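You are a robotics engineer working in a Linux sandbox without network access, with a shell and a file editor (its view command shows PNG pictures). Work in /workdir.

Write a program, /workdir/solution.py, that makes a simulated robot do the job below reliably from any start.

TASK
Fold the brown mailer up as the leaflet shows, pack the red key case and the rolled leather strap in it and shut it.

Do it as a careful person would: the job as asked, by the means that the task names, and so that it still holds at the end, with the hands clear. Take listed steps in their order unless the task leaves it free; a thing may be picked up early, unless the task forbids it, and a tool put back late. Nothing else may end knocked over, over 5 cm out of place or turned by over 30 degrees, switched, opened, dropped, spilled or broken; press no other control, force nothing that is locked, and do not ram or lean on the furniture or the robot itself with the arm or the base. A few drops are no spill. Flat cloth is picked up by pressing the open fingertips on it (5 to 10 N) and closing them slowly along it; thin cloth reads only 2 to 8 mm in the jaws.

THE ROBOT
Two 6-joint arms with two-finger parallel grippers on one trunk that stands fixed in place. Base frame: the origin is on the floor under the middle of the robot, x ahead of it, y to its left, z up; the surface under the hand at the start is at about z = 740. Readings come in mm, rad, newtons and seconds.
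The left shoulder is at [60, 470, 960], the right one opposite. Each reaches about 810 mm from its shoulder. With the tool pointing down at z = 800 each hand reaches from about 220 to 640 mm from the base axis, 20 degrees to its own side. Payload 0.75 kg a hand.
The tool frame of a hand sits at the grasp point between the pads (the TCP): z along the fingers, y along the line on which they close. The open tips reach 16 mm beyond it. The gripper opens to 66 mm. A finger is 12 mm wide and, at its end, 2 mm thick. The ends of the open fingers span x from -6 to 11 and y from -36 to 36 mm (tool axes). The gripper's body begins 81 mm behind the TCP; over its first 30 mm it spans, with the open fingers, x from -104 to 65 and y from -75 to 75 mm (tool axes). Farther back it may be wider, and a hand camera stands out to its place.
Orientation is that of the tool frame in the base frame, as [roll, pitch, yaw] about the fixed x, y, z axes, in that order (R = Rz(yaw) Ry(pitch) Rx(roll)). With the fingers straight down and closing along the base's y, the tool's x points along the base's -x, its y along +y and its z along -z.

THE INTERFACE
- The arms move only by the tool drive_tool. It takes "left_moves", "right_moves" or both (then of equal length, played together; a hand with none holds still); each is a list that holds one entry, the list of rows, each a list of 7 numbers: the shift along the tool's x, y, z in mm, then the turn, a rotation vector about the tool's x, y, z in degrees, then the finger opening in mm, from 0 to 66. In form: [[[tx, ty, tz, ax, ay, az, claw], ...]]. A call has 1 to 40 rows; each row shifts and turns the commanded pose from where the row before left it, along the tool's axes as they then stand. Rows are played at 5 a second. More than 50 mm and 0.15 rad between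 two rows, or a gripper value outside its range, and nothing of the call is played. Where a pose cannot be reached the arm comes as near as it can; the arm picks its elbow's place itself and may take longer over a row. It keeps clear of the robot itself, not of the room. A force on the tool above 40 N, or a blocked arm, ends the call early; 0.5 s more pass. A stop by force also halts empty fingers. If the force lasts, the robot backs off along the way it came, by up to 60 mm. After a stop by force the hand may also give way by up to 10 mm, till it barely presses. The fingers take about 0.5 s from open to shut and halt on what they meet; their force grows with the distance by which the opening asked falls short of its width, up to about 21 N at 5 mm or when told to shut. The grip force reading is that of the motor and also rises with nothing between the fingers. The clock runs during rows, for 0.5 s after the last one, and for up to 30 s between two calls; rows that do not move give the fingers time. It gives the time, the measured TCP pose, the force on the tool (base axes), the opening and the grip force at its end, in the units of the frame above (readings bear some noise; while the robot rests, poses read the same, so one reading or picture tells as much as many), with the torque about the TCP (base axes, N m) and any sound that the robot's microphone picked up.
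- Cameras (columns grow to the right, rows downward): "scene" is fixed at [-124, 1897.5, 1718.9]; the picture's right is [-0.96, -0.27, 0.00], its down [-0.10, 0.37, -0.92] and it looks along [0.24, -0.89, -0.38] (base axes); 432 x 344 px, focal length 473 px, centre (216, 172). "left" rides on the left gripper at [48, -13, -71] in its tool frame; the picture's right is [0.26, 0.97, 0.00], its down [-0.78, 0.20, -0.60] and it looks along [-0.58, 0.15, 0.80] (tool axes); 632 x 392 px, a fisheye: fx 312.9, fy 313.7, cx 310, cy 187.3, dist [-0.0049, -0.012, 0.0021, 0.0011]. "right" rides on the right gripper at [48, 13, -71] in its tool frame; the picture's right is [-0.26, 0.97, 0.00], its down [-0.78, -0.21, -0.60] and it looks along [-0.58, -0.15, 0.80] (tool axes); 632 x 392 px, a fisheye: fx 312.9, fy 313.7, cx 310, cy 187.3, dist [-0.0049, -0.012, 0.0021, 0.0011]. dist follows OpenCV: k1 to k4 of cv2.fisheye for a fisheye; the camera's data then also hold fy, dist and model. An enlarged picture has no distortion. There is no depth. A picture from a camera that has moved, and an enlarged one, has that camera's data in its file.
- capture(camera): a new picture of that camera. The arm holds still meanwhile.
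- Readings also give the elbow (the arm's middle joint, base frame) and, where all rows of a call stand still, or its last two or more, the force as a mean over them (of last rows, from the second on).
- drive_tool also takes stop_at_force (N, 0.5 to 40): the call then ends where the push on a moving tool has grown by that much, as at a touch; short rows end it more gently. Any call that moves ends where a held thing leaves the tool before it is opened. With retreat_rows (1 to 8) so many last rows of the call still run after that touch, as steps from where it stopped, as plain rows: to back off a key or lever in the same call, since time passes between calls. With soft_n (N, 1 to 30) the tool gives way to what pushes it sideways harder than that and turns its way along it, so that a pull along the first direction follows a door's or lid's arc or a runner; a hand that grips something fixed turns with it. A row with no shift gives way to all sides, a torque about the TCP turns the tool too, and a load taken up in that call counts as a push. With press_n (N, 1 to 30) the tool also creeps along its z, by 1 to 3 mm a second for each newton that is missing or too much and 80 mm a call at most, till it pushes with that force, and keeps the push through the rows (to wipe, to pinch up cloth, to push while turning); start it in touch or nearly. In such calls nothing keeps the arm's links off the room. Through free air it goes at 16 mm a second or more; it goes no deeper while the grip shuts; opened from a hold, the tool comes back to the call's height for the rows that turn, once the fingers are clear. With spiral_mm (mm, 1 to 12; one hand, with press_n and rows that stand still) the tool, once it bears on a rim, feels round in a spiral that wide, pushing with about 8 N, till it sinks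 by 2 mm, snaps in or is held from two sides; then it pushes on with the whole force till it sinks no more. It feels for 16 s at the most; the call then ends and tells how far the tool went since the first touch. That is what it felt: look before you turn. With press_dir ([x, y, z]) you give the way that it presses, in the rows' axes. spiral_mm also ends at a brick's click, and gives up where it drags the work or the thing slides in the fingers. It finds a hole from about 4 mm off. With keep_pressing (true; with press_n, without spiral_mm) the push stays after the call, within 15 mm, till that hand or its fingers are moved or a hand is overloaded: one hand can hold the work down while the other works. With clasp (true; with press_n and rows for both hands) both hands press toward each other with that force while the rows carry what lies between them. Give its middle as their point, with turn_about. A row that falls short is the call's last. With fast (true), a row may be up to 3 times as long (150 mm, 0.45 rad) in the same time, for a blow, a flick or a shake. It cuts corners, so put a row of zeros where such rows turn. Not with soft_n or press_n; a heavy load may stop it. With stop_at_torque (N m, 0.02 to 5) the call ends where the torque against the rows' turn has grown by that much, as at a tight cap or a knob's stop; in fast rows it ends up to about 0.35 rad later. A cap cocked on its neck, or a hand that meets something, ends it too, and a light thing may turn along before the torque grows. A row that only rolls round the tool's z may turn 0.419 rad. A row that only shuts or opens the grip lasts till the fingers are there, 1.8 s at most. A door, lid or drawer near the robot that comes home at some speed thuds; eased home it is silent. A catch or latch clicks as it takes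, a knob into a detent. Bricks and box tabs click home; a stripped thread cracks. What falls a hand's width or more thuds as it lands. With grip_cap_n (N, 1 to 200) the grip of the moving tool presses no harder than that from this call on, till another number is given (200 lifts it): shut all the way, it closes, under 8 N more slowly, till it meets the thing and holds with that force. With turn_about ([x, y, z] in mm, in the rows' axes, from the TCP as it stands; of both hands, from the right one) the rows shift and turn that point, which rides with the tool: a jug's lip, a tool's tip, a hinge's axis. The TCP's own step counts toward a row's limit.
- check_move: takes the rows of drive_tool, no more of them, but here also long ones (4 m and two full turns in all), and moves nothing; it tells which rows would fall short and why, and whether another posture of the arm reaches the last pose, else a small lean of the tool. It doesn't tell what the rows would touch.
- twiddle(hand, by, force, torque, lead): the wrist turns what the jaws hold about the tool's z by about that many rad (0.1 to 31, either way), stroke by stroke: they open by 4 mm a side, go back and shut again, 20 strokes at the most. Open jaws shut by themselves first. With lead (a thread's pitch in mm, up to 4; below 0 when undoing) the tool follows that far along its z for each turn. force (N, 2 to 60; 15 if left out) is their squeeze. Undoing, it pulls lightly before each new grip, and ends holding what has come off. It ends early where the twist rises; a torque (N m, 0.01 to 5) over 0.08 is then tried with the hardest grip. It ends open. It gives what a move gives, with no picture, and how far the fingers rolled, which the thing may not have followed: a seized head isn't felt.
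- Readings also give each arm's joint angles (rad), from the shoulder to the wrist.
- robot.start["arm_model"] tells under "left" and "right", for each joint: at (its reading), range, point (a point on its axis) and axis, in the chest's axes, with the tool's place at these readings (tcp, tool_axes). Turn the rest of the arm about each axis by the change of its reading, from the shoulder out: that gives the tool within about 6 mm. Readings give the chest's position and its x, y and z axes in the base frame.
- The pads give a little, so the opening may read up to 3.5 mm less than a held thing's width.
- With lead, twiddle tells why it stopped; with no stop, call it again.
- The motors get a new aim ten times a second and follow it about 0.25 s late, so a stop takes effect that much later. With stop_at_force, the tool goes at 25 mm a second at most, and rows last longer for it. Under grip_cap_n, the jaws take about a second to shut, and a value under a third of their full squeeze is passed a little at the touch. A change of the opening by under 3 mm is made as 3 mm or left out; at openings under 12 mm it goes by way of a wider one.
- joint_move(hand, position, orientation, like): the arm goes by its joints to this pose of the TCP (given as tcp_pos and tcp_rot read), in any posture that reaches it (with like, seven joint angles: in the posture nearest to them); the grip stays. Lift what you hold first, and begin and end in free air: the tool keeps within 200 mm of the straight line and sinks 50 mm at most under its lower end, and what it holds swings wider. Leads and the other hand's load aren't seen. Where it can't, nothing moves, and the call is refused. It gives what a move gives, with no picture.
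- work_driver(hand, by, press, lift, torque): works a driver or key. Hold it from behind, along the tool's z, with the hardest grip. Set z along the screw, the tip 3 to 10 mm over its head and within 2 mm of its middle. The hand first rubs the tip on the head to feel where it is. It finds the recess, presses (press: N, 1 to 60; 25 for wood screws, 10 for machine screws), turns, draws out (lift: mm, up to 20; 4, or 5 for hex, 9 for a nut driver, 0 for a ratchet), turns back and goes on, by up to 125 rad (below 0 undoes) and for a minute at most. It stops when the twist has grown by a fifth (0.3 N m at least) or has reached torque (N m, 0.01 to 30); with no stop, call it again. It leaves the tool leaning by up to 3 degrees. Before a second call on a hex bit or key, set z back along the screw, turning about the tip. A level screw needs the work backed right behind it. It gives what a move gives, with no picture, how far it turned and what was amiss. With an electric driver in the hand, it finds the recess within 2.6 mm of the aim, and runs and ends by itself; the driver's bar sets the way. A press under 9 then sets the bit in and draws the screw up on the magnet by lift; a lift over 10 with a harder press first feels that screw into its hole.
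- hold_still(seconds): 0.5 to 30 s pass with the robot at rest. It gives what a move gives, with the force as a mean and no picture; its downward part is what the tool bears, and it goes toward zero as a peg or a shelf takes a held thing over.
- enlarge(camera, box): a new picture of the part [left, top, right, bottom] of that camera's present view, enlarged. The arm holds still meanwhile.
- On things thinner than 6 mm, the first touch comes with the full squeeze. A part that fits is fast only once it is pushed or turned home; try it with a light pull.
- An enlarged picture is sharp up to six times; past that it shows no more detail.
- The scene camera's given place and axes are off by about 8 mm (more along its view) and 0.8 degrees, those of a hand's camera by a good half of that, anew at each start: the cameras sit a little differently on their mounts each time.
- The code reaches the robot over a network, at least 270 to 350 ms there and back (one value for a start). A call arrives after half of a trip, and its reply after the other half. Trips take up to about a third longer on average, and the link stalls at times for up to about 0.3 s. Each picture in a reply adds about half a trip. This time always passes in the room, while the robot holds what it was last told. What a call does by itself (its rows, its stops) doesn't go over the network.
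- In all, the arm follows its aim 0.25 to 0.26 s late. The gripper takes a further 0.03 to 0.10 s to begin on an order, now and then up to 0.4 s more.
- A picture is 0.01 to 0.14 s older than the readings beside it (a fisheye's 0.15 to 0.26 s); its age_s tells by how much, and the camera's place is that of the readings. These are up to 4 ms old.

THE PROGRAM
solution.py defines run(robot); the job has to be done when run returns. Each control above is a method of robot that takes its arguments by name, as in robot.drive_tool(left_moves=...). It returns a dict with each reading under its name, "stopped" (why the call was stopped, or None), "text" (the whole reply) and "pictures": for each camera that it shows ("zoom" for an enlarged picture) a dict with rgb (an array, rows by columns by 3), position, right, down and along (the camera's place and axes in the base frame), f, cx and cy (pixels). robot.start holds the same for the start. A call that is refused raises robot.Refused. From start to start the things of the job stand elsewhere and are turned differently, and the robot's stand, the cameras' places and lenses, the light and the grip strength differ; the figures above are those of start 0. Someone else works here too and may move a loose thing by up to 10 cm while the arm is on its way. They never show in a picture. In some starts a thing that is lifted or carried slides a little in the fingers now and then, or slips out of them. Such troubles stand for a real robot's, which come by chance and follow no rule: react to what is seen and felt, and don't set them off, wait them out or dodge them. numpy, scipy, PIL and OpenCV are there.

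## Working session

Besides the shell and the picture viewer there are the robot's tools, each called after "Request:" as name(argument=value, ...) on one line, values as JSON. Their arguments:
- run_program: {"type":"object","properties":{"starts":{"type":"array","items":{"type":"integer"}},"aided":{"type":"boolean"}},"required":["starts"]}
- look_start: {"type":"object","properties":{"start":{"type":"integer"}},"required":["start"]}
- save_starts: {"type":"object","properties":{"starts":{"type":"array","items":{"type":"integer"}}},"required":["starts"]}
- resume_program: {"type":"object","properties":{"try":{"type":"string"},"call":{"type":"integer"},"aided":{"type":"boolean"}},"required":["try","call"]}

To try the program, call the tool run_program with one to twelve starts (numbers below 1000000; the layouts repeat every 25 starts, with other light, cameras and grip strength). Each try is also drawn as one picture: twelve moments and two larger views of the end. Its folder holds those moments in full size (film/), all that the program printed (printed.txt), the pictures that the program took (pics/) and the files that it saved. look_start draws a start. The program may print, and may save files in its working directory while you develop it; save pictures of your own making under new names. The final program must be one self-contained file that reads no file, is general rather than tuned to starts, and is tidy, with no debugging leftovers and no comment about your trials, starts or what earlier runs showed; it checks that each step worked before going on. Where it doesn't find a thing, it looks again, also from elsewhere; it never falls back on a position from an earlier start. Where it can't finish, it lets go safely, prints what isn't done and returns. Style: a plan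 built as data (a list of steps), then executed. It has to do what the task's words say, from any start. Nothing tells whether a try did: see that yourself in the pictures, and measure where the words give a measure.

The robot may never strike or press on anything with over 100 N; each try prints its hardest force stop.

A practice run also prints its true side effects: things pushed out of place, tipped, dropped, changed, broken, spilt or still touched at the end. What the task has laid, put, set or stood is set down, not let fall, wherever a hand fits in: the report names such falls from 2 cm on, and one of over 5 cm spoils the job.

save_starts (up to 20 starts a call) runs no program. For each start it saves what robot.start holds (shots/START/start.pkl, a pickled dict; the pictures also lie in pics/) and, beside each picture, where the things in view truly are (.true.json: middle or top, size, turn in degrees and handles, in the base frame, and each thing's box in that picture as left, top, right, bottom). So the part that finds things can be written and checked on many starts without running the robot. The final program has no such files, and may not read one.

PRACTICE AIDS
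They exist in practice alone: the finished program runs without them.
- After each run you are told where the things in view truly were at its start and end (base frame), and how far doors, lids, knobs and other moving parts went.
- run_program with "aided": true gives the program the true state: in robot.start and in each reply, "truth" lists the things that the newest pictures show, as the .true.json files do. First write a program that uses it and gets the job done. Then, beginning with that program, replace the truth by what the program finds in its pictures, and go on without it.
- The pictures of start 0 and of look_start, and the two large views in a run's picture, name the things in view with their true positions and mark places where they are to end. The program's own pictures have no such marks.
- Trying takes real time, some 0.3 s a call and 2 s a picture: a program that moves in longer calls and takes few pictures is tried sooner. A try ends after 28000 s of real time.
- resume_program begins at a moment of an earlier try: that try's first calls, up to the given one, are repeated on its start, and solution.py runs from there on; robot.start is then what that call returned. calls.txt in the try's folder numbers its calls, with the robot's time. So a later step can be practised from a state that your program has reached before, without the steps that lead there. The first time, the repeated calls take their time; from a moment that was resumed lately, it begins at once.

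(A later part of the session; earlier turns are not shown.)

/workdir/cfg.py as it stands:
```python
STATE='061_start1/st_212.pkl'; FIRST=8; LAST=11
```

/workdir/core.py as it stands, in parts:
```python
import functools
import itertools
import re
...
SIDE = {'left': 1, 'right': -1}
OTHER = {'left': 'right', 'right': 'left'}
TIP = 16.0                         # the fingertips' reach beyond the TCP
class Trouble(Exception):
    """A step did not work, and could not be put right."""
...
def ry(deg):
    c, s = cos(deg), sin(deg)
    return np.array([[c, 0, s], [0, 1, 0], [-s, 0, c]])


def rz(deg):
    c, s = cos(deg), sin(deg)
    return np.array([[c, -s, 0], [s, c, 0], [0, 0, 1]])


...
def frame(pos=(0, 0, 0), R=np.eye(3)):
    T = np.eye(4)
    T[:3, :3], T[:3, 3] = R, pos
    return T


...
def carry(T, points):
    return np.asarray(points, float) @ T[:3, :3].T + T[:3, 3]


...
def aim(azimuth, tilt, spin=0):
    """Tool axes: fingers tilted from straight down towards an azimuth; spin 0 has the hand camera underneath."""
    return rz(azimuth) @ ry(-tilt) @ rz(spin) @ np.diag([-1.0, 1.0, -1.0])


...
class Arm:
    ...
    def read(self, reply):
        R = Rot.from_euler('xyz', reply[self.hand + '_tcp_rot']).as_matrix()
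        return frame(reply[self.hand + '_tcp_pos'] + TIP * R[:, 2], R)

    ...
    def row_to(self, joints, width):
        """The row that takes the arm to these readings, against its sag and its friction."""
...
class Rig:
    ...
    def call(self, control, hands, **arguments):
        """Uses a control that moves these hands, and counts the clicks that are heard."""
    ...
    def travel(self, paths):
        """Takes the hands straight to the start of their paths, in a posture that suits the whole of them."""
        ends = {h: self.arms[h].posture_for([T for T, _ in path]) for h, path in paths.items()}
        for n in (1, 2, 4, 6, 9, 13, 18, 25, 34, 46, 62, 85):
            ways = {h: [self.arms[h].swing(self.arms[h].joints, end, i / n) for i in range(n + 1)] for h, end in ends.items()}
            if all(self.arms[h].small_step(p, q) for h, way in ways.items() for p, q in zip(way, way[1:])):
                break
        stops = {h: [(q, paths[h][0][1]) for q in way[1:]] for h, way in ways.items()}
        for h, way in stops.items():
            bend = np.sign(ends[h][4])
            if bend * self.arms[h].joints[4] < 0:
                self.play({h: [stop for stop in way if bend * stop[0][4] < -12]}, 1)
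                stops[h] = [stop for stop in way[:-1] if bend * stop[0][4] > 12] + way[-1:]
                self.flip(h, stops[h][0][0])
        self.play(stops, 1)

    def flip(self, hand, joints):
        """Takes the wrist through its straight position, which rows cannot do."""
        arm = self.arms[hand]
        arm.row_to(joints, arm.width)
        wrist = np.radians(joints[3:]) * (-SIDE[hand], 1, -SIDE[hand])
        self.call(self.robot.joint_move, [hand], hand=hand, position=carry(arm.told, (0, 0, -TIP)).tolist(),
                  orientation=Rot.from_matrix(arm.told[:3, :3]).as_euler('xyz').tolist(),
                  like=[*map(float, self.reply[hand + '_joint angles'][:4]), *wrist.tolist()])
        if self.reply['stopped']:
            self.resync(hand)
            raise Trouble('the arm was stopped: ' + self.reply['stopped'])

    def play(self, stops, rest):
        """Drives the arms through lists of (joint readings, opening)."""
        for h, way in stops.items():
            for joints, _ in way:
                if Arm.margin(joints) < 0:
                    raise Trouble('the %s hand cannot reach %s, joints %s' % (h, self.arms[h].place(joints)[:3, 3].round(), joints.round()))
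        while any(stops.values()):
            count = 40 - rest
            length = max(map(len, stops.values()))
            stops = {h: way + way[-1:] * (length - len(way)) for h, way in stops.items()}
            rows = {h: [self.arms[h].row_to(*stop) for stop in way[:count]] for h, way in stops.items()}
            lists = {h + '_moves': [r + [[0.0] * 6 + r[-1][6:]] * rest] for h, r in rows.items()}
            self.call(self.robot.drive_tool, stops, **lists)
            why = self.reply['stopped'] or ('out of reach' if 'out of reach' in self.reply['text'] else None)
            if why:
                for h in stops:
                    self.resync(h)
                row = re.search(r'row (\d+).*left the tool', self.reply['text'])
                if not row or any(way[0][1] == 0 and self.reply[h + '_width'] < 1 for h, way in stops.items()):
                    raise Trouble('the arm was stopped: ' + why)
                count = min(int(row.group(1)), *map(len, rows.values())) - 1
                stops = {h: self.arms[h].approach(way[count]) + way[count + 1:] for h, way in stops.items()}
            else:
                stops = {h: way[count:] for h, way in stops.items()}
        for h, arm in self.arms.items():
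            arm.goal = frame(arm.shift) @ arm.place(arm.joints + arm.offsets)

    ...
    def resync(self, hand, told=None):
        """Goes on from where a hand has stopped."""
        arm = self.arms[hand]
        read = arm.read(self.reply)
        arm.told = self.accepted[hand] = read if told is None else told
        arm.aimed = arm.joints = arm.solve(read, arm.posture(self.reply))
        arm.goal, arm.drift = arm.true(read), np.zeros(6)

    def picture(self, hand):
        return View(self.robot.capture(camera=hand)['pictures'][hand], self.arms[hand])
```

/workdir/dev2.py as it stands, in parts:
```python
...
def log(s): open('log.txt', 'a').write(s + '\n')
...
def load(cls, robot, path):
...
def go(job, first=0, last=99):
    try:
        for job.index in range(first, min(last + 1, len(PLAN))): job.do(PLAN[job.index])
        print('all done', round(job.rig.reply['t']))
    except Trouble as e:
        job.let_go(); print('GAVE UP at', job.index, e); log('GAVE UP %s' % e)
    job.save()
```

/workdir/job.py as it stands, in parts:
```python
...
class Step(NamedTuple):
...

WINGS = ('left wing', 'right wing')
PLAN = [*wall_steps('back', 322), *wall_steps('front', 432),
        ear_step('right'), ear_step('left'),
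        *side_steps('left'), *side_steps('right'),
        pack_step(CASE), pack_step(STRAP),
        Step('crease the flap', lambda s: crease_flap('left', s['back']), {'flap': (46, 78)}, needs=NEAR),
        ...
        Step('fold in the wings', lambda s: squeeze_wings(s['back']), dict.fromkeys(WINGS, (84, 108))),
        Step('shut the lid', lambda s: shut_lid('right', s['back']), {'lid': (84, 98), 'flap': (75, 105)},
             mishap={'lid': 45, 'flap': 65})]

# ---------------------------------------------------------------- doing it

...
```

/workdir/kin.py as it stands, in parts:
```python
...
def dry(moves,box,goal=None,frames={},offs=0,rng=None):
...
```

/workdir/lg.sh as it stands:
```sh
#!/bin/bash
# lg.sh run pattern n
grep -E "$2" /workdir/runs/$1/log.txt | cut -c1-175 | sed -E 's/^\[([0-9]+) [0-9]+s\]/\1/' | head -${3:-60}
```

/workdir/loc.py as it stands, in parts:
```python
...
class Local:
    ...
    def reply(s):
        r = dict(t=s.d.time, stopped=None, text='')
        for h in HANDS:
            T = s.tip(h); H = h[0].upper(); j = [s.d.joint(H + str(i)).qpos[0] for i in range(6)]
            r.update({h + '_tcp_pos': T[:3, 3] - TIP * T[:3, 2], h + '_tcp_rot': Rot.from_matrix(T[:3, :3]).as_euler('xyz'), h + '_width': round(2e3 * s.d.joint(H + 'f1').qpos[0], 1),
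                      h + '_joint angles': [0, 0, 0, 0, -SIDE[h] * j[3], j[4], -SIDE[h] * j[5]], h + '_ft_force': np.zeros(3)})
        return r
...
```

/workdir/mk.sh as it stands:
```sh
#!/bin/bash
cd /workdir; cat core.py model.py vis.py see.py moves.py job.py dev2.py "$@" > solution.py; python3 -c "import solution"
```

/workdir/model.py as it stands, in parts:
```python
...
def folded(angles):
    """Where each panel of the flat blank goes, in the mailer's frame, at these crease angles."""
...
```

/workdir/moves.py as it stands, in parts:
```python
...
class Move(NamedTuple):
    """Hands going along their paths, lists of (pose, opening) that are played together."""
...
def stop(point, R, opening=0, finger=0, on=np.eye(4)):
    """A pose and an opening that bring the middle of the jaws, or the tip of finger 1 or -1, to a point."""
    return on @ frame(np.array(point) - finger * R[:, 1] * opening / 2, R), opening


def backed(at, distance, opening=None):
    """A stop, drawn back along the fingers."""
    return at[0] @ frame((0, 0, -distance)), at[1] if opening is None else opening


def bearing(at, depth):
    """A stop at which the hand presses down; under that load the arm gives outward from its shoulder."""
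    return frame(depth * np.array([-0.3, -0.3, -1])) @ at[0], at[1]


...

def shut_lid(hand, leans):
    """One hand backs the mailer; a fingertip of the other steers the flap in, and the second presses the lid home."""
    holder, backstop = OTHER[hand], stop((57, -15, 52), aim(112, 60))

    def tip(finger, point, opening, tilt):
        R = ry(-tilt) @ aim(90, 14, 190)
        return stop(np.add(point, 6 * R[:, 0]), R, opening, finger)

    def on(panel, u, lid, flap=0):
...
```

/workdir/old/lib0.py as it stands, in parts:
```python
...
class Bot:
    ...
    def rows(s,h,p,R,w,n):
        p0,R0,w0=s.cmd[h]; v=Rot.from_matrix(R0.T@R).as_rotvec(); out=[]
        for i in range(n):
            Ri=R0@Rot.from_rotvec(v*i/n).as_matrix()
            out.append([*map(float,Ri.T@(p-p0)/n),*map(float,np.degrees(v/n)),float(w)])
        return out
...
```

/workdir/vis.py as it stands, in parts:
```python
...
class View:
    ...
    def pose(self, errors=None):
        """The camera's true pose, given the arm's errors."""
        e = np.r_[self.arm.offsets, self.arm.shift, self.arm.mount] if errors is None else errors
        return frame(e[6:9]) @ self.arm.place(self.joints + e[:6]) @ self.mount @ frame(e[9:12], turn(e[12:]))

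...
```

```bash
cd /workdir; for s in 33 34 35 36 37 39; do echo "#### $s"; grep -E "TEXT|LET GO|BAD" runs/064_start$s/log.txt | grep -v "heard" | cut -c1-150; grep -E "^== " runs/064_start$s/log.txt | grep -cE "square|near"; done; cat kin.py; cat k6.py | head -30
```

```text
#### 33
  TEXT 429 ['stopped in row 4 (right hand): the held thing left the tool; the commanded pose is now the measured one']
  BAD {'flap': 120}
2
#### 34
  BAD {'lid': 52, 'flap': 44}
  LET GO
  BAD {'lid': 52, 'flap': 45}
  LET GO
  BAD {'lid': 52, 'flap': 44}
  LET GO
2
#### 35
  LET GO
  BAD {'right back ear': 70, 'right front ear': -1}
  TEXT 313 ['stopped in row 3 (right hand): the held thing left the tool; the commanded pose is now the measured one']
  LET GO
  BAD {'right outer': 56, 'right top': 0}
  LET GO
  BAD {'leather strap': 0}
3
#### 36
  TEXT 305 ['stopped in row 2 (right hand): the force on the tool passed its limit at 40 N (the readings are from after the stop); the commanded pose 
  LET GO
  TEXT 442 ['stopped in row 2 (right hand): the held thing left the tool; the commanded pose is now the measured one']
  BAD {'flap': 120}
2
#### 37
  TEXT 195 ['stopped in row 5 (left hand): the held thing left the tool; the commanded pose is now the measured one']
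  TEXT 442 ['stopped in row 4 (right hand): the held thing left the tool; the commanded pose is now the measured one']
  BAD {'lid': 49, 'flap': 50}
  LET GO
  BAD {'lid': 49, 'flap': 50}
  LET GO
  BAD {'lid': 49, 'flap': 49}
  LET GO
2
#### 39
  TEXT 409 ['stopped in row 2 (right hand): the held thing left the tool; the commanded pose is now the measured one']
  BAD {'lid': 49, 'flap': 56}
  BAD {'lid': 53, 'flap': 50}
  LET GO
  BAD {'lid': 53, 'flap': 50}
  LET GO
2
"""dry kinematic check of move lists: least joint margin and least wrist pitch per step"""
import pickle
exec(open('/workdir/core.py').read()); exec(open('/workdir/model.py').read()); exec(open('/workdir/vis.py').read()); exec(open('/workdir/see.py').read()); exec(open('/workdir/moves.py').read()); exec(open('/workdir/job.py').read())
np.set_printoptions(precision=1, suppress=True, linewidth=220)
START = pickle.load(open('/workdir/shots/13/start.pkl', 'rb'))
class Fake:
    start=START
class Dry(Rig):
    def play(s, stops, rest):
        for h,way in stops.items():
            a=s.arms[h]
            for q,w in way:
                s.rec.append((s.k,h,s.kind,Arm.margin(q),abs(q[4]),np.abs(q-a.joints).max(),q)); a.joints=q; a.width=w
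            a.goal=frame(a.shift)@a.place(a.joints+a.offsets)
    def true_up(s,*h): pass
    def push_on(s,*h): pass
    def flip(s,h,q): s.arms[h].joints=q
class DryDoer(Job):
    def done(s,k,move): pass
def dry(moves,box,goal=None,frames={},offs=0,rng=None):
    rig=Dry(Fake); D=DryDoer(rig); D.frames={'mailer':box,'expected':frame(box[:3,3]),'table':frame((0,0,740)),'goal':box if goal is None else goal,**frames}; rig.rec=[]; rig.k=-1; rig.kind='travel'
    if offs:
        for a in rig.arms.values(): a.offsets=rng.normal(size=6)*[.5,.5,.5,2.5,2.5,2.5]
    D.perform([WATCH_POSTS[0]]); rig.rec=[]
    for k,m in enumerate(moves):
        if not isinstance(m,Move): continue
        rig.k=k; rig.kind=m.kind
        if m.kind=='travel': rig.travel({h:D.ahead(h,moves[k:]) for h in m.paths})
        else: rig.follow({h:placed(D.frames[m.on],h,p) for h,p in m.paths.items()},m.pace)
    R=rig.rec; W=[r for r in R if r[2]!='travel']
    a=min(R,key=lambda r:r[3]); b=min(W,key=lambda r:r[4]); c=max(W,key=lambda r:r[5])
    return 'margin %d@%d%s%s pitch %d@%d%s step %d@%d%s'%(a[3],a[0],a[1][0],a[6].round().astype(int) if a[3]<8 else '',b[4],b[0],b[1][0],c[5],c[0],c[1][0]), R
exec(open('kin.py').read())
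F=lambda x,y=-15,a=0: frame((x,y,740),rz(a))
for x,y in ((300,-130),(322,-15),(432,-15),(450,20),(400,-130)):
    print('posts',x,y,[dry([p,p._replace(kind='plain')],F(x,y))[0] for p in WATCH_POSTS])
for th in THINGS:
    posts=pick_up(th)[0].posts
    print(th.name,'posts',dry(posts+[posts[-1]._replace(kind='plain')],F(382))[0])
    s=-SIDE[th.hand]
    for x,y in (((220,-350),(310,-350),(420,-440),(520,-440),(520,-350),(350,-540),(350,-250),(250,-480)) if th is CASE else ((230,283),(320,283),(420,283),(520,283),(400,383),(300,383),(350,183))):
        o=''
        for yaw in ((-69,-40,0,40,80,109) if th is CASE else (-65,)):
            if x<300 and abs(yaw)<55 and th is CASE: yaw+=180
            r,R=dry([posts[0]]+pick_up(th)+put_in(th),F(382),frames={th.name:F(x,y,yaw)})
            o+=' | %d: %s'%(yaw,r.split('[')[0].split()[1])
        print(th.name,x,y,o)
```

```bash
cd /workdir; ./lg.sh 064_start35 '== |SEE |SEEK|BAD|LET' 90 | cut -c1-160
```

```text
== 0 lift the left back ear (call 35)
== 0 lay the blank square (call 35)
  SEE cover 0.991 (326 -11 -4.7) e(-0.6 1.2 0.3) 
  SEE cover 0.992 (326 -11 -5.2) e(-0.2 0.8 0.8) LbackE 42/41
== 1 lift the right back ear (call 61)
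  SEE cover 0.990 (327 -11 -4.9) e(-0.6 0.8 0.1) RbackE 45/44
== 2 raise the back wall (call 74)
  SEE cover 0.988 (430 -14 -1.0) e(-1.6 1.2 0.0) back 77/78 LbackE 2/2 RbackE -1/0
== 3 lift the left front ear (call 96)
  SEE cover 0.991 (430 -15 -1.3) e(-1.6 0.4 0.7) LfrontE 44/42
== 4 lift the right front ear (call 108)
  SEE cover 0.993 (431 -13 -0.5) e(-1.6 1.0 0.5) RfrontE 45/45
== 5 raise the front wall (call 125)
  SEE cover 0.991 (429 -14 0.0) e(-1.6 0.8 0.0) front 80/81 back 72/73 LfrontE 1/1 RfrontE 1/0
== 6 fold in the right ears (call 142)
  LET GO
  SEE cover 0.991 (431 -12 5.0) e(-1.6 0.2 0.0) back 77/78 RbackE 70/71
  BAD {'right back ear': 70, 'right front ear': -1}
  SEE cover 0.992 (426 -11 0.0) e(-1.4 0.8 0.0) back 73/74 RfrontE 92/94 RbackE 94/96
== 7 fold in the left ears (call 198)
  SEE cover 0.989 (423 -17 -0.5) e(-1.6 1.2 0.5) LfrontE 93/93 LbackE 92/93
== 8 roll the left side over its ears (call 231)
== 8 bring the mailer near (call 231)
  SEE cover 0.987 (381 -15 -0.5) e(-2.2 0.6 0.5) back 78/78
  SEE cover 0.985 (380 -12 -0.2) e(-1.2 1.0 -0.2) front 87/88 back 90/89 Louter 89/90 Ltop 85/78 Linner 95/101
== 9 press the left side home (call 278)
  SEE cover 0.988 (380 -11 0.0) e(-0.6 1.6 0.0) Linner 92/86
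== 10 roll the right side over its ears (call 286)
  LET GO
  SEE cover 0.985 (371 2 -5.8) e(-0.6 1.0 0.2) Router 56/52 Rtop 0/57 Rinner 96/40
  BAD {'right outer': 56, 'right top': 0}
  SEE cover 0.983 (366 2 -6.6) e(-1.0 1.0 0.4) Router 88/90 Rtop 81/81 Rinner 78/98
== 11 press the right side home (call 350)
  SEE cover 0.984 (367 2 -6.6) e(-0.6 1.4 0.4) Rtop 86/93 Rinner 75/86
== 12 pack the key case (call 359)
== 12 bring the mailer near (call 359)
  SEE cover 0.985 (382 -14 -0.5) e(-0.8 1.2 0.5) Rtop 86/93 Rinner 75/86
  SEEK key case {'x': 362, 'y': -432, 'yaw': 26} true (array([ 361.2, -431.2,  748. ]), -155.0)
  SEEK key case {'x': 363, 'y': -433, 'yaw': 25} true (array([ 361.2, -431.2,  748. ]), -155.0)
  SEEK key case {'x': 363, 'y': -433, 'yaw': 25} true (array([ 361.2, -431.2,  748. ]), -155.0)
  SEE cover 0.985 (382 -14 -0.5) e(-1.2 1.2 0.5) Rtop 86/93 Rinner 75/86
== 13 pack the leather strap (call 396)
  SEEK leather strap {'x': 368, 'y': 287, 'yaw': 51} true (array([371.2, 285.8, 751. ]), -90.0)
  SEEK leather strap {'x': 429, 'y': 330, 'yaw': 60} true (array([433.2, 329.8, 751. ]), -79.0)
  LET GO
  SEE cover 0.985 (382 -14 -0.3) e(-1.2 1.2 0.7) Rtop 86/93 Rinner 75/86
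  BAD {'leather strap': 0}
  SEEK leather strap {'x': 428, 'y': 331, 'yaw': 60} true (array([433.2, 329.8, 751. ]), -79.0)
  SEEK leather strap {'x': 429, 'y': 331, 'yaw': 11} true (array([433.2, 329.8, 751. ]), -79.0)
  SEEK leather strap {'x': 429, 'y': 331, 'yaw': 71} true (array([433.2, 329.8, 751. ]), -79.0)
  SEE cover 0.980 (382 -14 -0.8) e(-1.6 1.2 0.2) Rtop 86/93 Rinner 75/86
== 14 crease the flap (call 432)
  SEE cover 0.984 (383 -13 -1.0) e(-0.6 1.2 0.0) flap 62/61 Rtop 86/93 Rinner 75/86
== 15 crease the wings (call 458)
  SEE cover 0.980 (377 -14 0.1) e(-0.8 0.8 0.1) Lwing 55/55 Rwing 53/55 Rtop 86/93 Rinner 75/86
== 16 fold in the wings (call 483)
  SEE cover 0.972 (380 -13 0.1) e(-0.8 0.8 0.1) Lwing 96/94 Rwing 93/94 Rtop 86/93 Rinner 75/86
== 17 shut the lid (call 495)
  SEE cover 0.983 (380 -17 1.9) e(-0.8 1.4 -0.1) lid 91/91 flap 90/? Rtop 86/93 Rinner 75/86
```

```bash
cd /workdir; cp moves.py old/moves_064.py; cp job.py old/job_064.py; cp core.py old/core_064.py
python3 - <<'E'
import re
s=open('core.py').read()
old=s[s.index("    def flip(self, hand, joints):"):s.index("    def play(self, stops, rest):")]
new='''    def go_by_joints(self, hand, joints):
        """Unlike rows, this takes the wrist through its straight position, and tells the arm its pose outright."""
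        arm = self.arms[hand]
        arm.row_to(joints, arm.width)
        wrist = np.radians(joints[3:]) * (-SIDE[hand], 1, -SIDE[hand])
        self.call(self.robot.joint_move, [hand], hand=hand, position=carry(arm.told, (0, 0, -TIP)).tolist(),
                  orientation=Rot.from_matrix(arm.told[:3, :3]).as_euler('xyz').tolist(),
                  like=[*map(float, self.reply[hand + '_joint angles'][:4]), *wrist.tolist()])
        if self.reply['stopped']:
            self.resync(hand)
            raise Trouble('the arm was stopped: ' + self.reply['stopped'])

'''
s=s.replace(old,new).replace("self.flip(h, stops[h][0][0])","self.go_by_joints(h, stops[h][0][0])")
old=s[s.index("            if why:\n"):s.index("                stops = {h: self.arms[h].approach")]
new='''            if why:
                row = re.search(r'row (\\d+).*left the tool', self.reply['text'])
                emptied = any(way[0][1] == 0 and self.reply[h + '_width'] < 1 for h, way in stops.items())
                self.recover(stops)
                if emptied or not row:
                    raise Trouble('the arm was stopped: ' + why)
                count = min(int(row.group(1)), *map(len, rows.values())) - 1
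'''
s=s.replace(old,new)
s=s.replace('''    def picture(self, hand):''','''    def recover(self, hands):
        """A stop leaves the pose that the arms are told unknown; this tells them to stay where they are."""
        for h in hands:
            self.resync(h)
        for h in hands:
            with contextlib.suppress(Trouble):
                self.go_by_joints(h, self.arms[h].joints)

    def picture(self, hand):''').replace("import functools\n","import contextlib\nimport functools\n")
open('core.py','w').write(s)

s=open('moves.py').read()
s=s[:s.index("def shut_lid(")]+'''def tuck_flap(hand, lid):
    """One hand backs the mailer. The other bends the flap under, takes flap and lid between its fingertips and swings
    them in; then the finger on the lid presses on."""
    holder, backstop = OTHER[hand], stop((59, -15, 52), aim(112, 60))

    def tip(finger, point, opening, tilt):
        R = ry(-tilt) @ aim(90, 20, 190)
        return stop(np.add(point, 6 * R[:, 0]), R, opening, finger)

    def on(panel, u, lid, flap=0):
        return carry(folded({'back': 90, 'lid': lid, 'flap': flap})[panel], (u, 0, 0))

    def steer(lid, flap, tilt, opening=66):
        return tip(-1, on('flap', 221.4 + 34, lid, flap), opening, tilt)

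    def press(lid, opening, tilt):
        return tip(1, on('lid', 221.4 - 40, lid), opening, tilt)
    start = steer(lid, 55, 6)
    early = np.clip(lid / 50, 0, 1)
    bend = [steer(a + early * (b - a), flap, 6) for a, b, flap in ((4, 54, 72), (7, 54, 88), (9, 50, 102))]
    under = 14 + early * 28
    swing = [steer(a, 120, a - 38, 37) for a in (48, 55, 62)]
    return [Move({hand: [backed(start, 35)], holder: [backed(backstop, 130)]}, kind='travel'),
            Move({hand: [backed(start, 10)], holder: [backed(backstop, 20)]}, kind='exact'),
            Move({holder: [backstop]}, 8),
            Move({hand: bend}, 6),
            Move({hand: [steer(under, 114, 4)]}, 6),
            Move({hand: [steer(under, 116, 2, 50), steer(under / 2 + 21, 118, 2, 44)]}, 6),
            Move({hand: [steer(42, 118, 4, 40)]}, 6, 'exact'),
            Move({hand: swing[:1]}, 6),
            Move({hand: swing[1:2]}, 6),
            Move({hand: swing[2:]}, 6),
            Move({hand: [steer(70, 120, 30, 37)]}, 6),
            Move({hand: [press(74, 50, 18)]}, 5),
            Move({hand: [press(79, 62, 0), press(85, 62, 0), press(91, 62, 0)]}, 5),
            Move({hand: [tip(1, (-10, 0, 90), 62, 0)], holder: [backed(backstop, 20)]}, 10),
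            Move({hand: [tip(1, (-10, -60, 170), 62, 0)], holder: [backed(backstop, 130)]})]


def press_lid(hand):
    """Shut fingertips press the front of the lid down on the walls."""
    def tips(z, v=0):
        return stop((-38, v, z), aim(90, 20, 190))
    return [Move({hand: [tips(150, -40)]}, kind='travel'),
            Move({hand: [tips(105)]}, kind='exact'),
            Move({hand: [tips(66)] + [bearing(tips(66), 8)] * 2}, 6),
            Move({hand: [tips(66), tips(80)]}, 8),
            Move({hand: [tips(170, -60)]})]
'''
open('moves.py','w').write(s)

s=open('job.py').read()
old=s[s.index("        Step('shut the lid'"):s.index("# ---------------------------------------------------------------- doing it")]
new='''        TUCK,
        Step('press the lid home', lambda s: press_lid('right'), {'lid': (87, 98), 'flap': HIDDEN}, needs=TUCK, mishap=AJAR)]


'''
s=s.replace(old,new)
s=s.replace('''WINGS = ('left wing', 'right wing')
''','''WINGS = ('left wing', 'right wing')
HIDDEN, AJAR = (30, 150), {'lid': 45, 'flap': 60}
TUCK = Step('tuck in the flap', lambda s: tuck_flap('right', s['lid'] + s['back'] - 90), {'lid': (70, 98), 'flap': HIDDEN},
            tries=5, mishap=AJAR)
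''')
open('job.py','w').write(s)
E
sed -i 's/def flip(s,h,q)/def go_by_joints(s,h,q)/' kin.py
cat > k7.py <<'E'
exec(open('kin.py').read())
F=lambda x,y=-15,a=0: frame((x,y,740),rz(a))
for lid in (0,50):
  for x,y,a in ((370,-15,0),(382,-15,0),(382,-7,-4),(390,0,-5),(390,0,6),(398,3,6),(398,3,-6),(366,-27,-6),(366,-27,6)):
    print(lid,x,y,a,dry(tuck_flap('right',lid),F(x,y,a))[0],'|',dry(press_lid('right'),F(x,y,a))[0] if lid==0 else '')
E
python3 k7.py
```

```text
0 370 -15 0 margin -2@10r[ 65  42  41 -44  24 177] pitch 23@11r step 7@10r | margin 33@2r pitch 39@2r step 3@4r
0 382 -15 0 margin 0@10r[ 63  42  40 -43  23 174] pitch 23@10r step 7@10r | margin 32@2r pitch 41@2r step 3@4r
0 382 -7 -4 margin -4@10r[ 65  44  38 -43  28 178] pitch 27@11r step 6@10r | margin 31@2r pitch 40@2r step 3@4r
0 390 0 -5 margin -2@10r[ 65  46  37 -41  29 177] pitch 28@11r step 5@10r | margin 29@2r pitch 41@2r step 3@4r
0 390 0 6 margin 13@2l pitch 20@10r step 7@10r | margin 29@2r pitch 45@2r step 3@4r
0 398 3 6 margin 9@0r pitch 20@10r step 7@10r | margin 27@2r pitch 46@2r step 3@4r
0 398 3 -6 margin -1@10r[ 64  47  36 -40  30 176] pitch 30@11r step 5@10r | margin 28@2r pitch 42@2r step 3@4r
0 366 -27 -6 margin -12@10r[ 66  41  41 -48  27 186] pitch 26@11r step 6@9r | margin 34@0r pitch 36@2r step 3@4r
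0 366 -27 6 margin 4@10r[ 63  39  43 -43  18 170] pitch 17@10r step 9@10r | margin 34@0r pitch 40@2r step 3@4r
50 370 -15 0 margin -2@10r[ 65  42  41 -44  24 177] pitch 23@11r step 7@10r | 
50 382 -15 0 margin 0@10r[ 63  42  40 -43  23 174] pitch 23@10r step 7@10r | 
50 382 -7 -4 margin -4@10r[ 65  44  38 -43  28 178] pitch 27@11r step 6@10r | 
50 390 0 -5 margin -47@10r[  65   46   37 -221  -29   -3] pitch 28@11r step 5@10r | 
50 390 0 6 margin 13@2l pitch 20@10r step 7@10r | 
50 398 3 6 margin 12@2l pitch 20@10r step 7@10r | 
50 398 3 -6 margin -46@10r[  64   47   36 -220  -30   -4] pitch 30@11r step 5@10r | 
50 366 -27 -6 margin -54@10r[  66   41   41 -228  -27    6] pitch 26@11r step 6@9r | 
50 366 -27 6 margin 4@10r[ 63  39  43 -43  18 170] pitch 17@10r step 9@10r | 
```

```bash
cd /workdir; python3 - <<'E'
s=open('moves.py').read()
a=s.index("def tuck_flap(")
t=s[a:].replace("R = ry(-tilt) @ aim(90, 20, 190)","R = ry(-tilt) @ aim(90, SIDETILT)").replace("np.add(point, 6 * R[:, 0])","np.subtract(point, 6 * R[:, 0])").replace("tip(-1,","tip(+1,").replace("tip(1,","tip(-1,").replace("tip(+1,","tip(1,").replace("aim(90, 20, 190)","aim(90, 10)")
open('moves.py','w').write(s[:a]+t)
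E
cat > k7.py <<'E'
exec(open('kin.py').read())
F=lambda x,y=-15,a=0: frame((x,y,740),rz(a))
SIDETILT=14
m=tuck_flap('right',0); T,w=m[3].paths['right'][0]; print(T.round(2),w, carry(T,[(0,33,0),(0,-33,0),(-6,33,0),(6,33,0)]))
for SIDETILT in (8,14,20):
  for x,y,a in ((382,-15,0),(390,0,6),(398,3,6),(398,3,-6),(366,-27,-6),(366,-27,6)):
    print(SIDETILT,x,y,a,dry(tuck_flap('right',0),F(x,y,a))[0],'|',dry(press_lid('right'),F(x,y,a))[0])
E
python3 k7.py
```

```text
[[  0.   -1.    0.1  46.8]
 [ -1.    0.    0.2   5.8]
 [ -0.2  -0.1  -1.  183.2]
 [  0.    0.    0.    1. ]] 66 [[ 13.9   5.8 179.8]
 [ 79.6   5.8 186.7]
 [ 13.8  11.6 181.2]
 [ 14.1   0.  178.3]]
8 382 -15 0 margin 3@0r[ 50  59 -12   1  92 -40] pitch 41@10r step 4@10r | margin 28@2r pitch 53@2r step 3@4r
8 390 0 6 margin -15@1r[ 50  69 -20   2 101 -46] pitch 38@10r step 4@3r | margin 25@2r pitch 57@2r step 3@4r
8 398 3 6 margin -15@0r[ 50  69 -21   2 101 -46] pitch 38@10r step 5@3r | margin 23@2r pitch 58@2r step 3@4r
8 398 3 -6 margin -15@0r[ 50  69 -21   0 101 -34] pitch 48@10r step 4@3r | margin 23@2r pitch 57@2r step 3@4r
8 366 -27 -6 margin 4@2l[-35  74  29 -66  70 112] pitch 44@10r step 3@9r | margin 31@2r pitch 50@2r step 3@4r
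8 366 -27 6 margin 14@2l pitch 35@10r step 4@10r | margin 31@2r pitch 51@2r step 3@4r
14 382 -15 0 margin 8@2l pitch 32@10r step 5@10r | margin 28@2r pitch 53@2r step 3@4r
14 390 0 6 margin 0@0r[ 49  60 -13   6  89 -48] pitch 29@10r step 5@10r | margin 25@2r pitch 57@2r step 3@4r
14 398 3 6 margin -15@0r[ 48  69 -21   6  97 -47] pitch 29@10r step 5@10r | margin 23@2r pitch 58@2r step 3@4r
14 398 3 -6 margin 2@2l[-31  77  26 -64  75 111] pitch 39@10r step 4@9r | margin 23@2r pitch 57@2r step 3@4r
14 366 -27 -6 margin 4@2l[-35  74  29 -66  70 112] pitch 35@11r step 4@9r | margin 31@2r pitch 50@2r step 3@4r
14 366 -27 6 margin 14@2l pitch 26@10r step 6@10r | margin 31@2r pitch 51@2r step 3@4r
20 382 -15 0 margin 8@2l pitch 22@10r step 7@10r | margin 28@2r pitch 53@2r step 3@4r
20 390 0 6 margin 13@2l pitch 20@10r step 7@10r | margin 25@2r pitch 57@2r step 3@4r
20 398 3 6 margin 11@0r pitch 20@10r step 7@10r | margin 23@2r pitch 58@2r step 3@4r
20 398 3 -6 margin 2@2l[-31  77  26 -64  75 111] pitch 29@10r step 5@10r | margin 23@2r pitch 57@2r step 3@4r
20 366 -27 -6 margin 4@2l[-35  74  29 -66  70 112] pitch 26@11r step 6@9r | margin 31@2r pitch 50@2r step 3@4r
20 366 -27 6 margin 14@2l pitch 17@10r step 10@10r | margin 31@2r pitch 51@2r step 3@4r
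```

```bash
cd /workdir; python3 - <<'E'
s=open('moves.py').read()
s=s.replace("aim(90, SIDETILT)","aim(90, 20 - max(0, tilt) / 4)").replace("stop((59, -15, 52), aim(112, 60))","stop((59, -15, 52), aim(112, 54))")
open('moves.py','w').write(s)
E
cat > k7.py <<'E'
exec(open('kin.py').read())
F=lambda x,y=-15,a=0: frame((x,y,740),rz(a))
for lid in (0,50):
  for x,y,a in ((382,-15,0),(390,0,6),(398,3,6),(398,3,-6),(400,-27,-6),(366,-27,-6),(366,-27,6)):
    print(lid,x,y,a,dry(tuck_flap('right',lid),F(x,y,a))[0])
E
python3 k7.py
cat > r3.py <<'E'
def run(robot):
    import glob
    for path, first, last in STATES:
        d = pickle.load(open('/workdir/runs/' + path, 'rb'))
        if np.allclose(d['reply']['right_tcp_pos'], robot.start['right_tcp_pos'], atol=0.5) and np.allclose(d['reply']['left_tcp_pos'], robot.start['left_tcp_pos'], atol=0.5) and abs(d['reply']['t'] - robot.start['t']) < 3:
            job = load(Aided, robot, path); job.fine = 0; print(path); go(job, first, last); return
    print('no state', robot.start['t'], robot.start['right_tcp_pos'])
E
echo "STATES=[('064_start%d/st_%d.pkl'%k,17,18) for k in ((33,418),(34,411),(35,495),(36,431),(37,432),(39,399),(34,428),(37,451))]" > cfg.py; ./mk.sh cfg.py r3.py; ls runs/064_start34/ | head -50
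```

```text
0 382 -15 0 margin 10@2l pitch 33@11r step 4@10r
0 390 0 6 margin 13@0r pitch 31@10r step 5@10r
0 398 3 6 margin 7@0r[ 47  57  -9  10  83 -50] pitch 32@10r step 5@10r
0 398 3 -6 margin 4@2l[-32  75  24 -58  73 108] pitch 40@11r step 3@10r
0 400 -27 -6 margin -1@2l[-35  80  18 -57  74 101] pitch 36@11r step 4@10r
0 366 -27 -6 margin 6@2l[-37  72  27 -60  68 108] pitch 35@11r step 4@10r
0 366 -27 6 margin 15@2l pitch 28@11r step 6@10r
50 382 -15 0 margin 10@2l pitch 33@11r step 4@10r
50 390 0 6 margin 15@2l pitch 31@10r step 5@10r
50 398 3 6 margin 14@2l pitch 32@10r step 5@10r
50 398 3 -6 margin 4@2l[-32  75  24 -58  73 108] pitch 40@11r step 3@10r
50 400 -27 -6 margin -1@2l[-35  80  18 -57  74 101] pitch 36@11r step 4@10r
50 366 -27 -6 margin 6@2l[-37  72  27 -60  68 108] pitch 35@11r step 4@10r
50 366 -27 6 margin 15@2l pitch 28@11r step 6@10r
calls.txt
ds_035.pkl
ds_045.pkl
ds_058.pkl
ds_069.pkl
ds_091.pkl
ds_107.pkl
ds_118.pkl
ds_134.pkl
ds_169.pkl
ds_201.pkl
ds_214.pkl
ds_252.pkl
ds_260.pkl
ds_297.pkl
ds_306.pkl
ds_308.pkl
ds_310.pkl
ds_314.pkl
ds_328.pkl
ds_330.pkl
ds_332.pkl
ds_334.pkl
ds_352.pkl
ds_377.pkl
ds_401.pkl
ds_411.pkl
ds_428.pkl
ds_431.pkl
ds_434.pkl
film
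film.png
log.txt
pics
printed.txt
solution.py
st_107.pkl
st_118.pkl
st_134.pkl
st_169.pkl
st_201.pkl
st_214.pkl
st_252.pkl
st_260.pkl
st_297.pkl
st_306.pkl
st_328.pkl
st_35.pkl
st_352.pkl
st_377.pkl
```

Request:
resume_program(try="064_start34", call=411, aided=true)

```text
start 34: the program ran to its end; ended at 992 s after 35 calls; force stops 0; side effects: none; picture: runs/065_start34/film.png
truly, at the start (base frame, mm): brown mailer middle [342.0, -122.0, 741.0], turned -81.0 degrees; red key case middle [401.0, -435.0, 748.0], turned 165.0 degrees; brown mailer inside top [346.0, -122.0, 743.0], turned -81.0 degrees; rolled leather strap middle [370.0, 283.0, 751.0], turned -90.0 degrees; brown mailer left outer wall middle [322.0, -4.0, 741.0], turned to -0.0 degrees (shut 90.0, open 0.0); brown mailer left wall top middle [317.0, 30.0, 741.0], turned to 0.0 degrees (shut 90.0, open 0.0); brown mailer left back ear middle [407.0, -2.0, 741.0], turned to 0.0 degrees (shut 90.0, open 0.0); brown mailer left inner wall middle [311.0, 64.0, 741.0], turned to 0.0 degrees (shut 90.0, open 0.0); brown mailer left front ear middle [241.0, -29.0, 741.0], turned to -0.0 degrees (shut 90.0, open 0.0); brown mailer right inner wall middle [372.0, -309.0, 741.0], turned to 0.0 degrees (shut 90.0, open 0.0); brown mailer left lid wing middle [493.0, 4.0, 741.0], turned to 0.0 degrees (shut 90.0, open 0.0); brown mailer right wall top middle [367.0, -275.0, 741.0], turned to 0.0 degrees (shut 90.0, open 0.0); brown mailer back wall middle [426.0, -109.0, 741.0], turned to -0.0 degrees (shut 90.0, open 0.0); brown mailer right outer wall middle [361.0, -241.0, 741.0], turned to -0.0 degrees (shut 90.0, open 0.0); brown mailer right back ear middle [442.0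, -216.0, 741.0], turned to 0.0 degrees (shut 90.0, open 0.0); brown mailer front wall middle [258.0, -136.0, 741.0], turned to 0.0 degrees (shut 90.0, open 0.0)
truly, at the end (base frame, mm): brown mailer right wall top middle [373.0, -96.0, 804.0], turned to 93.0 degrees (shut 90.0, open 0.0); brown mailer left wall top middle [377.0, 75.0, 805.0], turned to 83.3 degrees (shut 90.0, open 0.0); brown mailer right outer wall middle [373.0, -99.0, 773.0], turned to 89.6 degrees (shut 90.0, open 0.0); brown mailer right lid wing middle [374.0, -87.0, 779.0], turned to 92.1 degrees (shut 90.0, open 0.0); brown mailer right inner wall middle [373.0, -92.0, 773.0], turned to 86.4 degrees (shut 90.0, open 0.0); brown mailer left outer wall middle [377.0, 78.0, 773.0], turned to 89.6 degrees (shut 90.0, open 0.0); brown mailer left inner wall middle [377.0, 71.0, 774.0], turned to 96.0 degrees (shut 90.0, open 0.0); brown mailer lid middle [375.0, -10.0, 802.0], turned to 91.3 degrees (shut 90.0, open 0.0); brown mailer front wall middle [320.0, -9.0, 773.0], turned to 89.2 degrees (shut 90.0, open 0.0)
truly, parts that move: brown mailer left outer wall turns from 90 (shut) to 0 (open) degrees: -0 at the start, -0 to 90.5 on the way, 89.6 at the end; brown mailer left wall top turns from 90 (shut) to 0 (open) degrees: 0 at the start, 0 to 84.3 on the way, 83.3 at the end; brown mailer left back ear turns from 90 (shut) to 0 (open) degrees: 0 at the start, -36.9 to 172 on the way, 89.5 at the end; brown mailer left inner wall turns from 90 (shut) to 0 (open) degrees: 0 at the start, 0 to 111.6 on the way, 96 at the end; brown mailer left front ear turns from 90 (shut) to 0 (open) degrees: -0 at the start, -36.9 to 172 on the way, 89.5 at the end; brown mailer right inner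 wall turns from 90 (shut) to 0 (open) degrees: 0 at the start, 0 to 109.7 on the way, 86.4 at the end; brown mailer left lid wing turns from 90 (shut) to 0 (open) degrees: 0 at the start, -13.7 to 172 on the way, 92.5 at the end; brown mailer right wall top turns from 90 (shut) to 0 (open) degrees: 0 at the start, 0 to 99.1 on the way, 93 at the end
064_start34/st_411.pkl
all done 990
```

```bash
cd /workdir; cat > lq.sh <<'E'
#!/bin/bash
# lq.sh run pattern n : terse log
grep -E "$2" /workdir/runs/$1/log.txt | sed -E 's/^\[([0-9]+) [0-9]+s\]/\1/; s/ (case|strap)\([^)]*\)y-?[0-9]+t[0-9]+//g; s/; the commanded pose.*//; s/ F\([^)]*\)//g' | cut -c1-150 | head -${3:-60}
E
chmod +x lq.sh; ./lq.sh 065_start34 . 40
```

```text
== 17 tuck in the flap (call 411)
412 s17 0t  |r e(0 0 0) w66.0 |l e(2 2 -3) w0.0
415 s17 1e  |r e(0 0 -1) w66.0 |l e(0 1 0) w0.0
416 s17 2p box(381 -8 0)y-1t0  |l e(1 1 1) w0.0
417 s17 3p flap=102 lid=6 |r e(1 0 3) w65.9
418 s17 4p flap=114 lid=10 |r e(-1 2 3) w66.0
419 s17 5p flap=118 lid=13 |r e(2 1 8) w42.4
  TEXT 420 ['stopped in row 2 (right hand): the held thing left the tool
425 s17 6e box(373 -9 0)y-1t0 flap=131 lid=34 |r e(-3 0 0) w38.9
426 s17 7p flap=134 lid=40 |r e(-1 0 1) w37.1
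427 s17 8p lid=47 |r e(-2 0 2) w37.3
428 s17 9p lid=61 |r e(-5 0 -3) w37.3
429 s17 10p box(374 -9 0)y-1t0 flap=133 lid=71 |r e(-6 0 -3) w37.3
430 s17 11p box(376 -10 0)y-1t0 flap=112 lid=70 |r e(-1 -1 -1) w49.4
431 s17 12p box(375 -10 0)y-1t0 flap=88 lid=91 |r e(1 -2 -1) w61.8
432 s17 13p  |r e(-4 -4 -8) w61.4 |l e(2 2 4) w0.0
433 s17 14p  |r e(-4 -2 -8) w61.4 |l e(3 4 5) w0.0
434 s17 0t  |l e(1 1 5) w65.5 |r e(-5 -1 -4) w65.5
436 look 
  SEE cover 0.974 (375 -9 -1.2) e(0.5 1.6 -0.2) lid 92/91 flap 89/? Rtop 83/93 Rinner 94/86
== 18 press the lid home (call 436)
437 s18 0t  |r e(-4 -2 -7) w0.0
440 s18 1e  |r e(1 0 0) w0.0
441 s18 2p  |r e(3 0 4) w0.0
442 s18 3p  |r e(1 -1 -2) w0.0
443 s18 4p  |r e(1 0 0) w0.0
444 s18 0t  |l e(0 2 6) w65.5 |r e(-1 -1 2) w66.0
446 look 
  SEE cover 0.976 (376 -9 -1.2) e(1.1 1.6 -0.2) Rtop 83/93 Rinner 94/86
```

View /workdir/runs/065_start34/film.png

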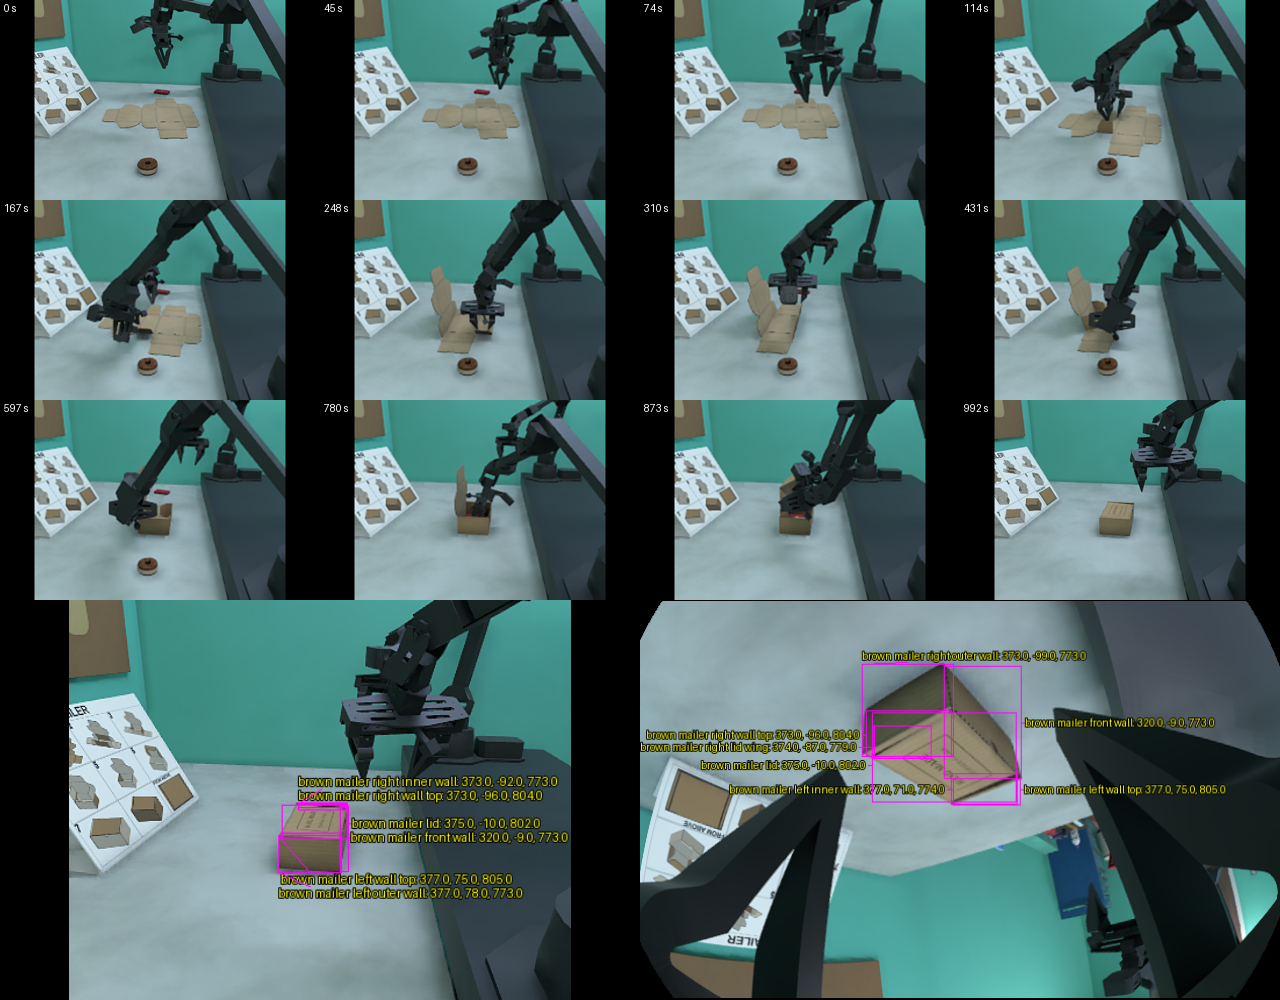

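```bash
cd /workdir; python3 - <<'E'
s=open('moves.py').read()
s=s.replace("Move({hand: [steer(42, 118, 4, 40)]}, 6, 'exact'),","Move({hand: [steer(42, 118, 4, 40)]}, 6),")
open('moves.py','w').write(s)
s=open('r3.py').read()
s=s.replace("print(path);","print(path); job.frames['mailer'] = frame(ERR) @ job.frames['mailer'];")
open('r3.py','w').write(s)
E
echo "STATES=[('064_start34/st_411.pkl',17,17)]; ERR=(-3,0,4)" > cfg.py; ./mk.sh cfg.py r3.py
```

```text
(no output)
```

Request:
resume_program(try="064_start34", call=411, aided=true)

```text
start 34: the program ran to its end; ended at 1011 s after 43 calls; force stops 0; side effects: none; picture: runs/066_start34/film.png
truly, at the start (base frame, mm): brown mailer middle [342.0, -122.0, 741.0], turned -81.0 degrees; red key case middle [401.0, -435.0, 748.0], turned 165.0 degrees; brown mailer inside top [346.0, -122.0, 743.0], turned -81.0 degrees; rolled leather strap middle [370.0, 283.0, 751.0], turned -90.0 degrees; brown mailer left outer wall middle [322.0, -4.0, 741.0], turned to -0.0 degrees (shut 90.0, open 0.0); brown mailer left wall top middle [317.0, 30.0, 741.0], turned to 0.0 degrees (shut 90.0, open 0.0); brown mailer left back ear middle [407.0, -2.0, 741.0], turned to 0.0 degrees (shut 90.0, open 0.0); brown mailer left inner wall middle [311.0, 64.0, 741.0], turned to 0.0 degrees (shut 90.0, open 0.0); brown mailer left front ear middle [241.0, -29.0, 741.0], turned to -0.0 degrees (shut 90.0, open 0.0); brown mailer right inner wall middle [372.0, -309.0, 741.0], turned to 0.0 degrees (shut 90.0, open 0.0); brown mailer left lid wing middle [493.0, 4.0, 741.0], turned to 0.0 degrees (shut 90.0, open 0.0); brown mailer right wall top middle [367.0, -275.0, 741.0], turned to 0.0 degrees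 (shut 90.0, open 0.0); brown mailer back wall middle [426.0, -109.0, 741.0], turned to -0.0 degrees (shut 90.0, open 0.0); brown mailer right outer wall middle [361.0, -241.0, 741.0], turned to -0.0 degrees (shut 90.0, open 0.0); brown mailer right back ear middle [442.0, -216.0, 741.0], turned to 0.0 degrees (shut 90.0, open 0.0); brown mailer front wall middle [258.0, -136.0, 741.0], turned to 0.0 degrees (shut 90.0, open 0.0)
truly, at the end (base frame, mm): brown mailer right wall top middle [377.0, -95.0, 804.0], turned to 92.9 degrees (shut 90.0, open 0.0); brown mailer left wall top middle [379.0, 75.0, 805.0], turned to 83.3 degrees (shut 90.0, open 0.0); brown mailer right lid wing middle [377.0, -86.0, 784.0], turned to 92.0 degrees (shut 90.0, open 0.0); brown mailer right outer wall middle [377.0, -98.0, 773.0], turned to 89.6 degrees (shut 90.0, open 0.0); brown mailer left lid wing middle [378.0, 66.0, 784.0], turned to 92.4 degrees (shut 90.0, open 0.0); brown mailer left outer wall middle [379.0, 79.0, 773.0], turned to 89.6 degrees (shut 90.0, open 0.0); brown mailer tuck flap middle [327.0, -9.0, 782.0], turned to 93.5 degrees (shut 90.0, open 0.0); brown mailer lid middle [379.0, -10.0, 807.0], turned to 86.0 degrees (shut 90.0, open 0.0); brown mailer front wall middle [324.0, -9.0, 773.0], turned to 89.5 degrees (shut 90.0, open 0.0)
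truly, parts that move: brown mailer left outer wall turns from 90 (shut) to 0 (open) degrees: -0 at the start, -0 to 89.6 on the way, 89.6 at the end; brown mailer left wall top turns from 90 (shut) to 0 (open) degrees: 0 at the start, 0 to 83.4 on the way, 83.3 at the end; brown mailer left back ear turns from 90 (shut) to 0 (open) degrees: 0 at the start, 0 to 0 on the way, 0 at the end; brown mailer left inner wall turns from 90 (shut) to 0 (open) degrees: 0 at the start, 0 to 96 on the way, 96 at the end; brown mailer left front ear turns from 90 (shut) to 0 (open) degrees: -0 at the start, -0 to -0 on the way, -0 at the end; brown mailer right inner wall turns from 90 (shut) to 0 (open) degrees: 0 at the start, 0 to 86.4 on the way, 86.4 at the end; brown mailer left lid wing turns from 90 (shut) to 0 (open) degrees: 0 at the start, 0 to 92.7 on the way, 92.4 at the end; brown mailer right wall top turns from 90 (shut) to 0 (open) degrees: 0 at the start, 0 to 93 on the way, 92.9 at the end
064_start34/st_411.pkl
  after s17 {'lid': 45}
all done 1010
```

```bash
cd /workdir; ./lq.sh 066_start34 's17 ([2-9]|1[0-9])|TEXT|SEE|BAD' 40
```

```text
416 s17 2p box(380 -8 0)y-1t0  |l e(3 1 0) w0.0
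417 s17 3p flap=98 lid=6 |r e(1 0 1) w66.0
418 s17 4p flap=106 lid=9 |r e(1 1 4) w66.0
419 s17 5p flap=112 lid=13 |r e(3 2 8) w44.6
420 s17 6p box(379 -8 0)y-1t0 flap=116 lid=27 |r e(4 3 11) w40.9
  TEXT 421 ['stopped in row 2 (right hand): the held thing left the tool
423 s17 7p box(377 -7 0)y-1t0 flap=123 lid=37 |r e(2 4 7) w37.1
424 s17 8p lid=44 |r e(0 4 8) w37.0
425 s17 9p lid=53 |r e(-1 4 5) w37.1
426 s17 10p box(378 -7 0)y-1t0 lid=64 |r e(-4 5 4) w37.1
427 s17 11p box(382 -7 0)y-1t0 flap=106 lid=61 |r e(3 3 7) w50.4
428 s17 12p box(382 -8 0)y-1t0 flap=72 lid=81 |r e(2 2 5) w63.4
429 s17 13p box(376 -8 0)y-1t0 flap=71 lid=60 |r e(2 1 1) w63.2 |l e(3 2 3) w0.0
430 s17 14p box(374 -10 0)y-1t0 lid=43 |r e(-1 1 1) w63.1 |l e(2 3 3) w0.0
  SEE cover 0.970 (374 -9 -1.2) e(0.7 2.0 -0.2) lid 45/43 flap 67/71 Rtop 83/93 Rinner 94/86
  BAD {'lid': 45}
439 s17 2p  |l e(0 1 1) w0.0
440 s17 3p box(377 -9 0)y-2t0 flap=93 lid=46 |r e(-4 4 2) w66.0
441 s17 4p box(378 -9 1)y-2t0 flap=103 lid=40 |r e(-6 5 2) w66.0
442 s17 5p box(379 -9 0)y-1t0 flap=106 |r e(-4 3 3) w44.6
443 s17 6p flap=108 lid=43 |r e(-2 3 3) w40.4
444 s17 7p box(379 -10 0)y-1t0 flap=113 lid=50 |r e(-2 2 4) w35.6
445 s17 8p lid=56 |r e(-2 3 5) w35.4
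446 s17 9p flap=111 lid=64 |r e(-3 3 2) w37.0
447 s17 10p box(380 -9 0)y-1t0 lid=72 |r e(-3 4 2) w36.7
448 s17 11p box(379 -10 0)y-1t0 flap=104 lid=69 |r e(4 1 5) w49.9
449 s17 12p flap=94 lid=86 |r e(3 1 4) w61.8
450 s17 13p box(378 -10 0)y-1t0  |r e(1 0 1) w61.9 |l e(1 2 0) w0.0
451 s17 14p  |r e(1 2 4) w61.9 |l e(2 4 -1) w0.0
  SEE cover 0.977 (379 -9 -0.5) lid 89/86 flap 90/94 Rtop 83/93 Rinner 94/86
```

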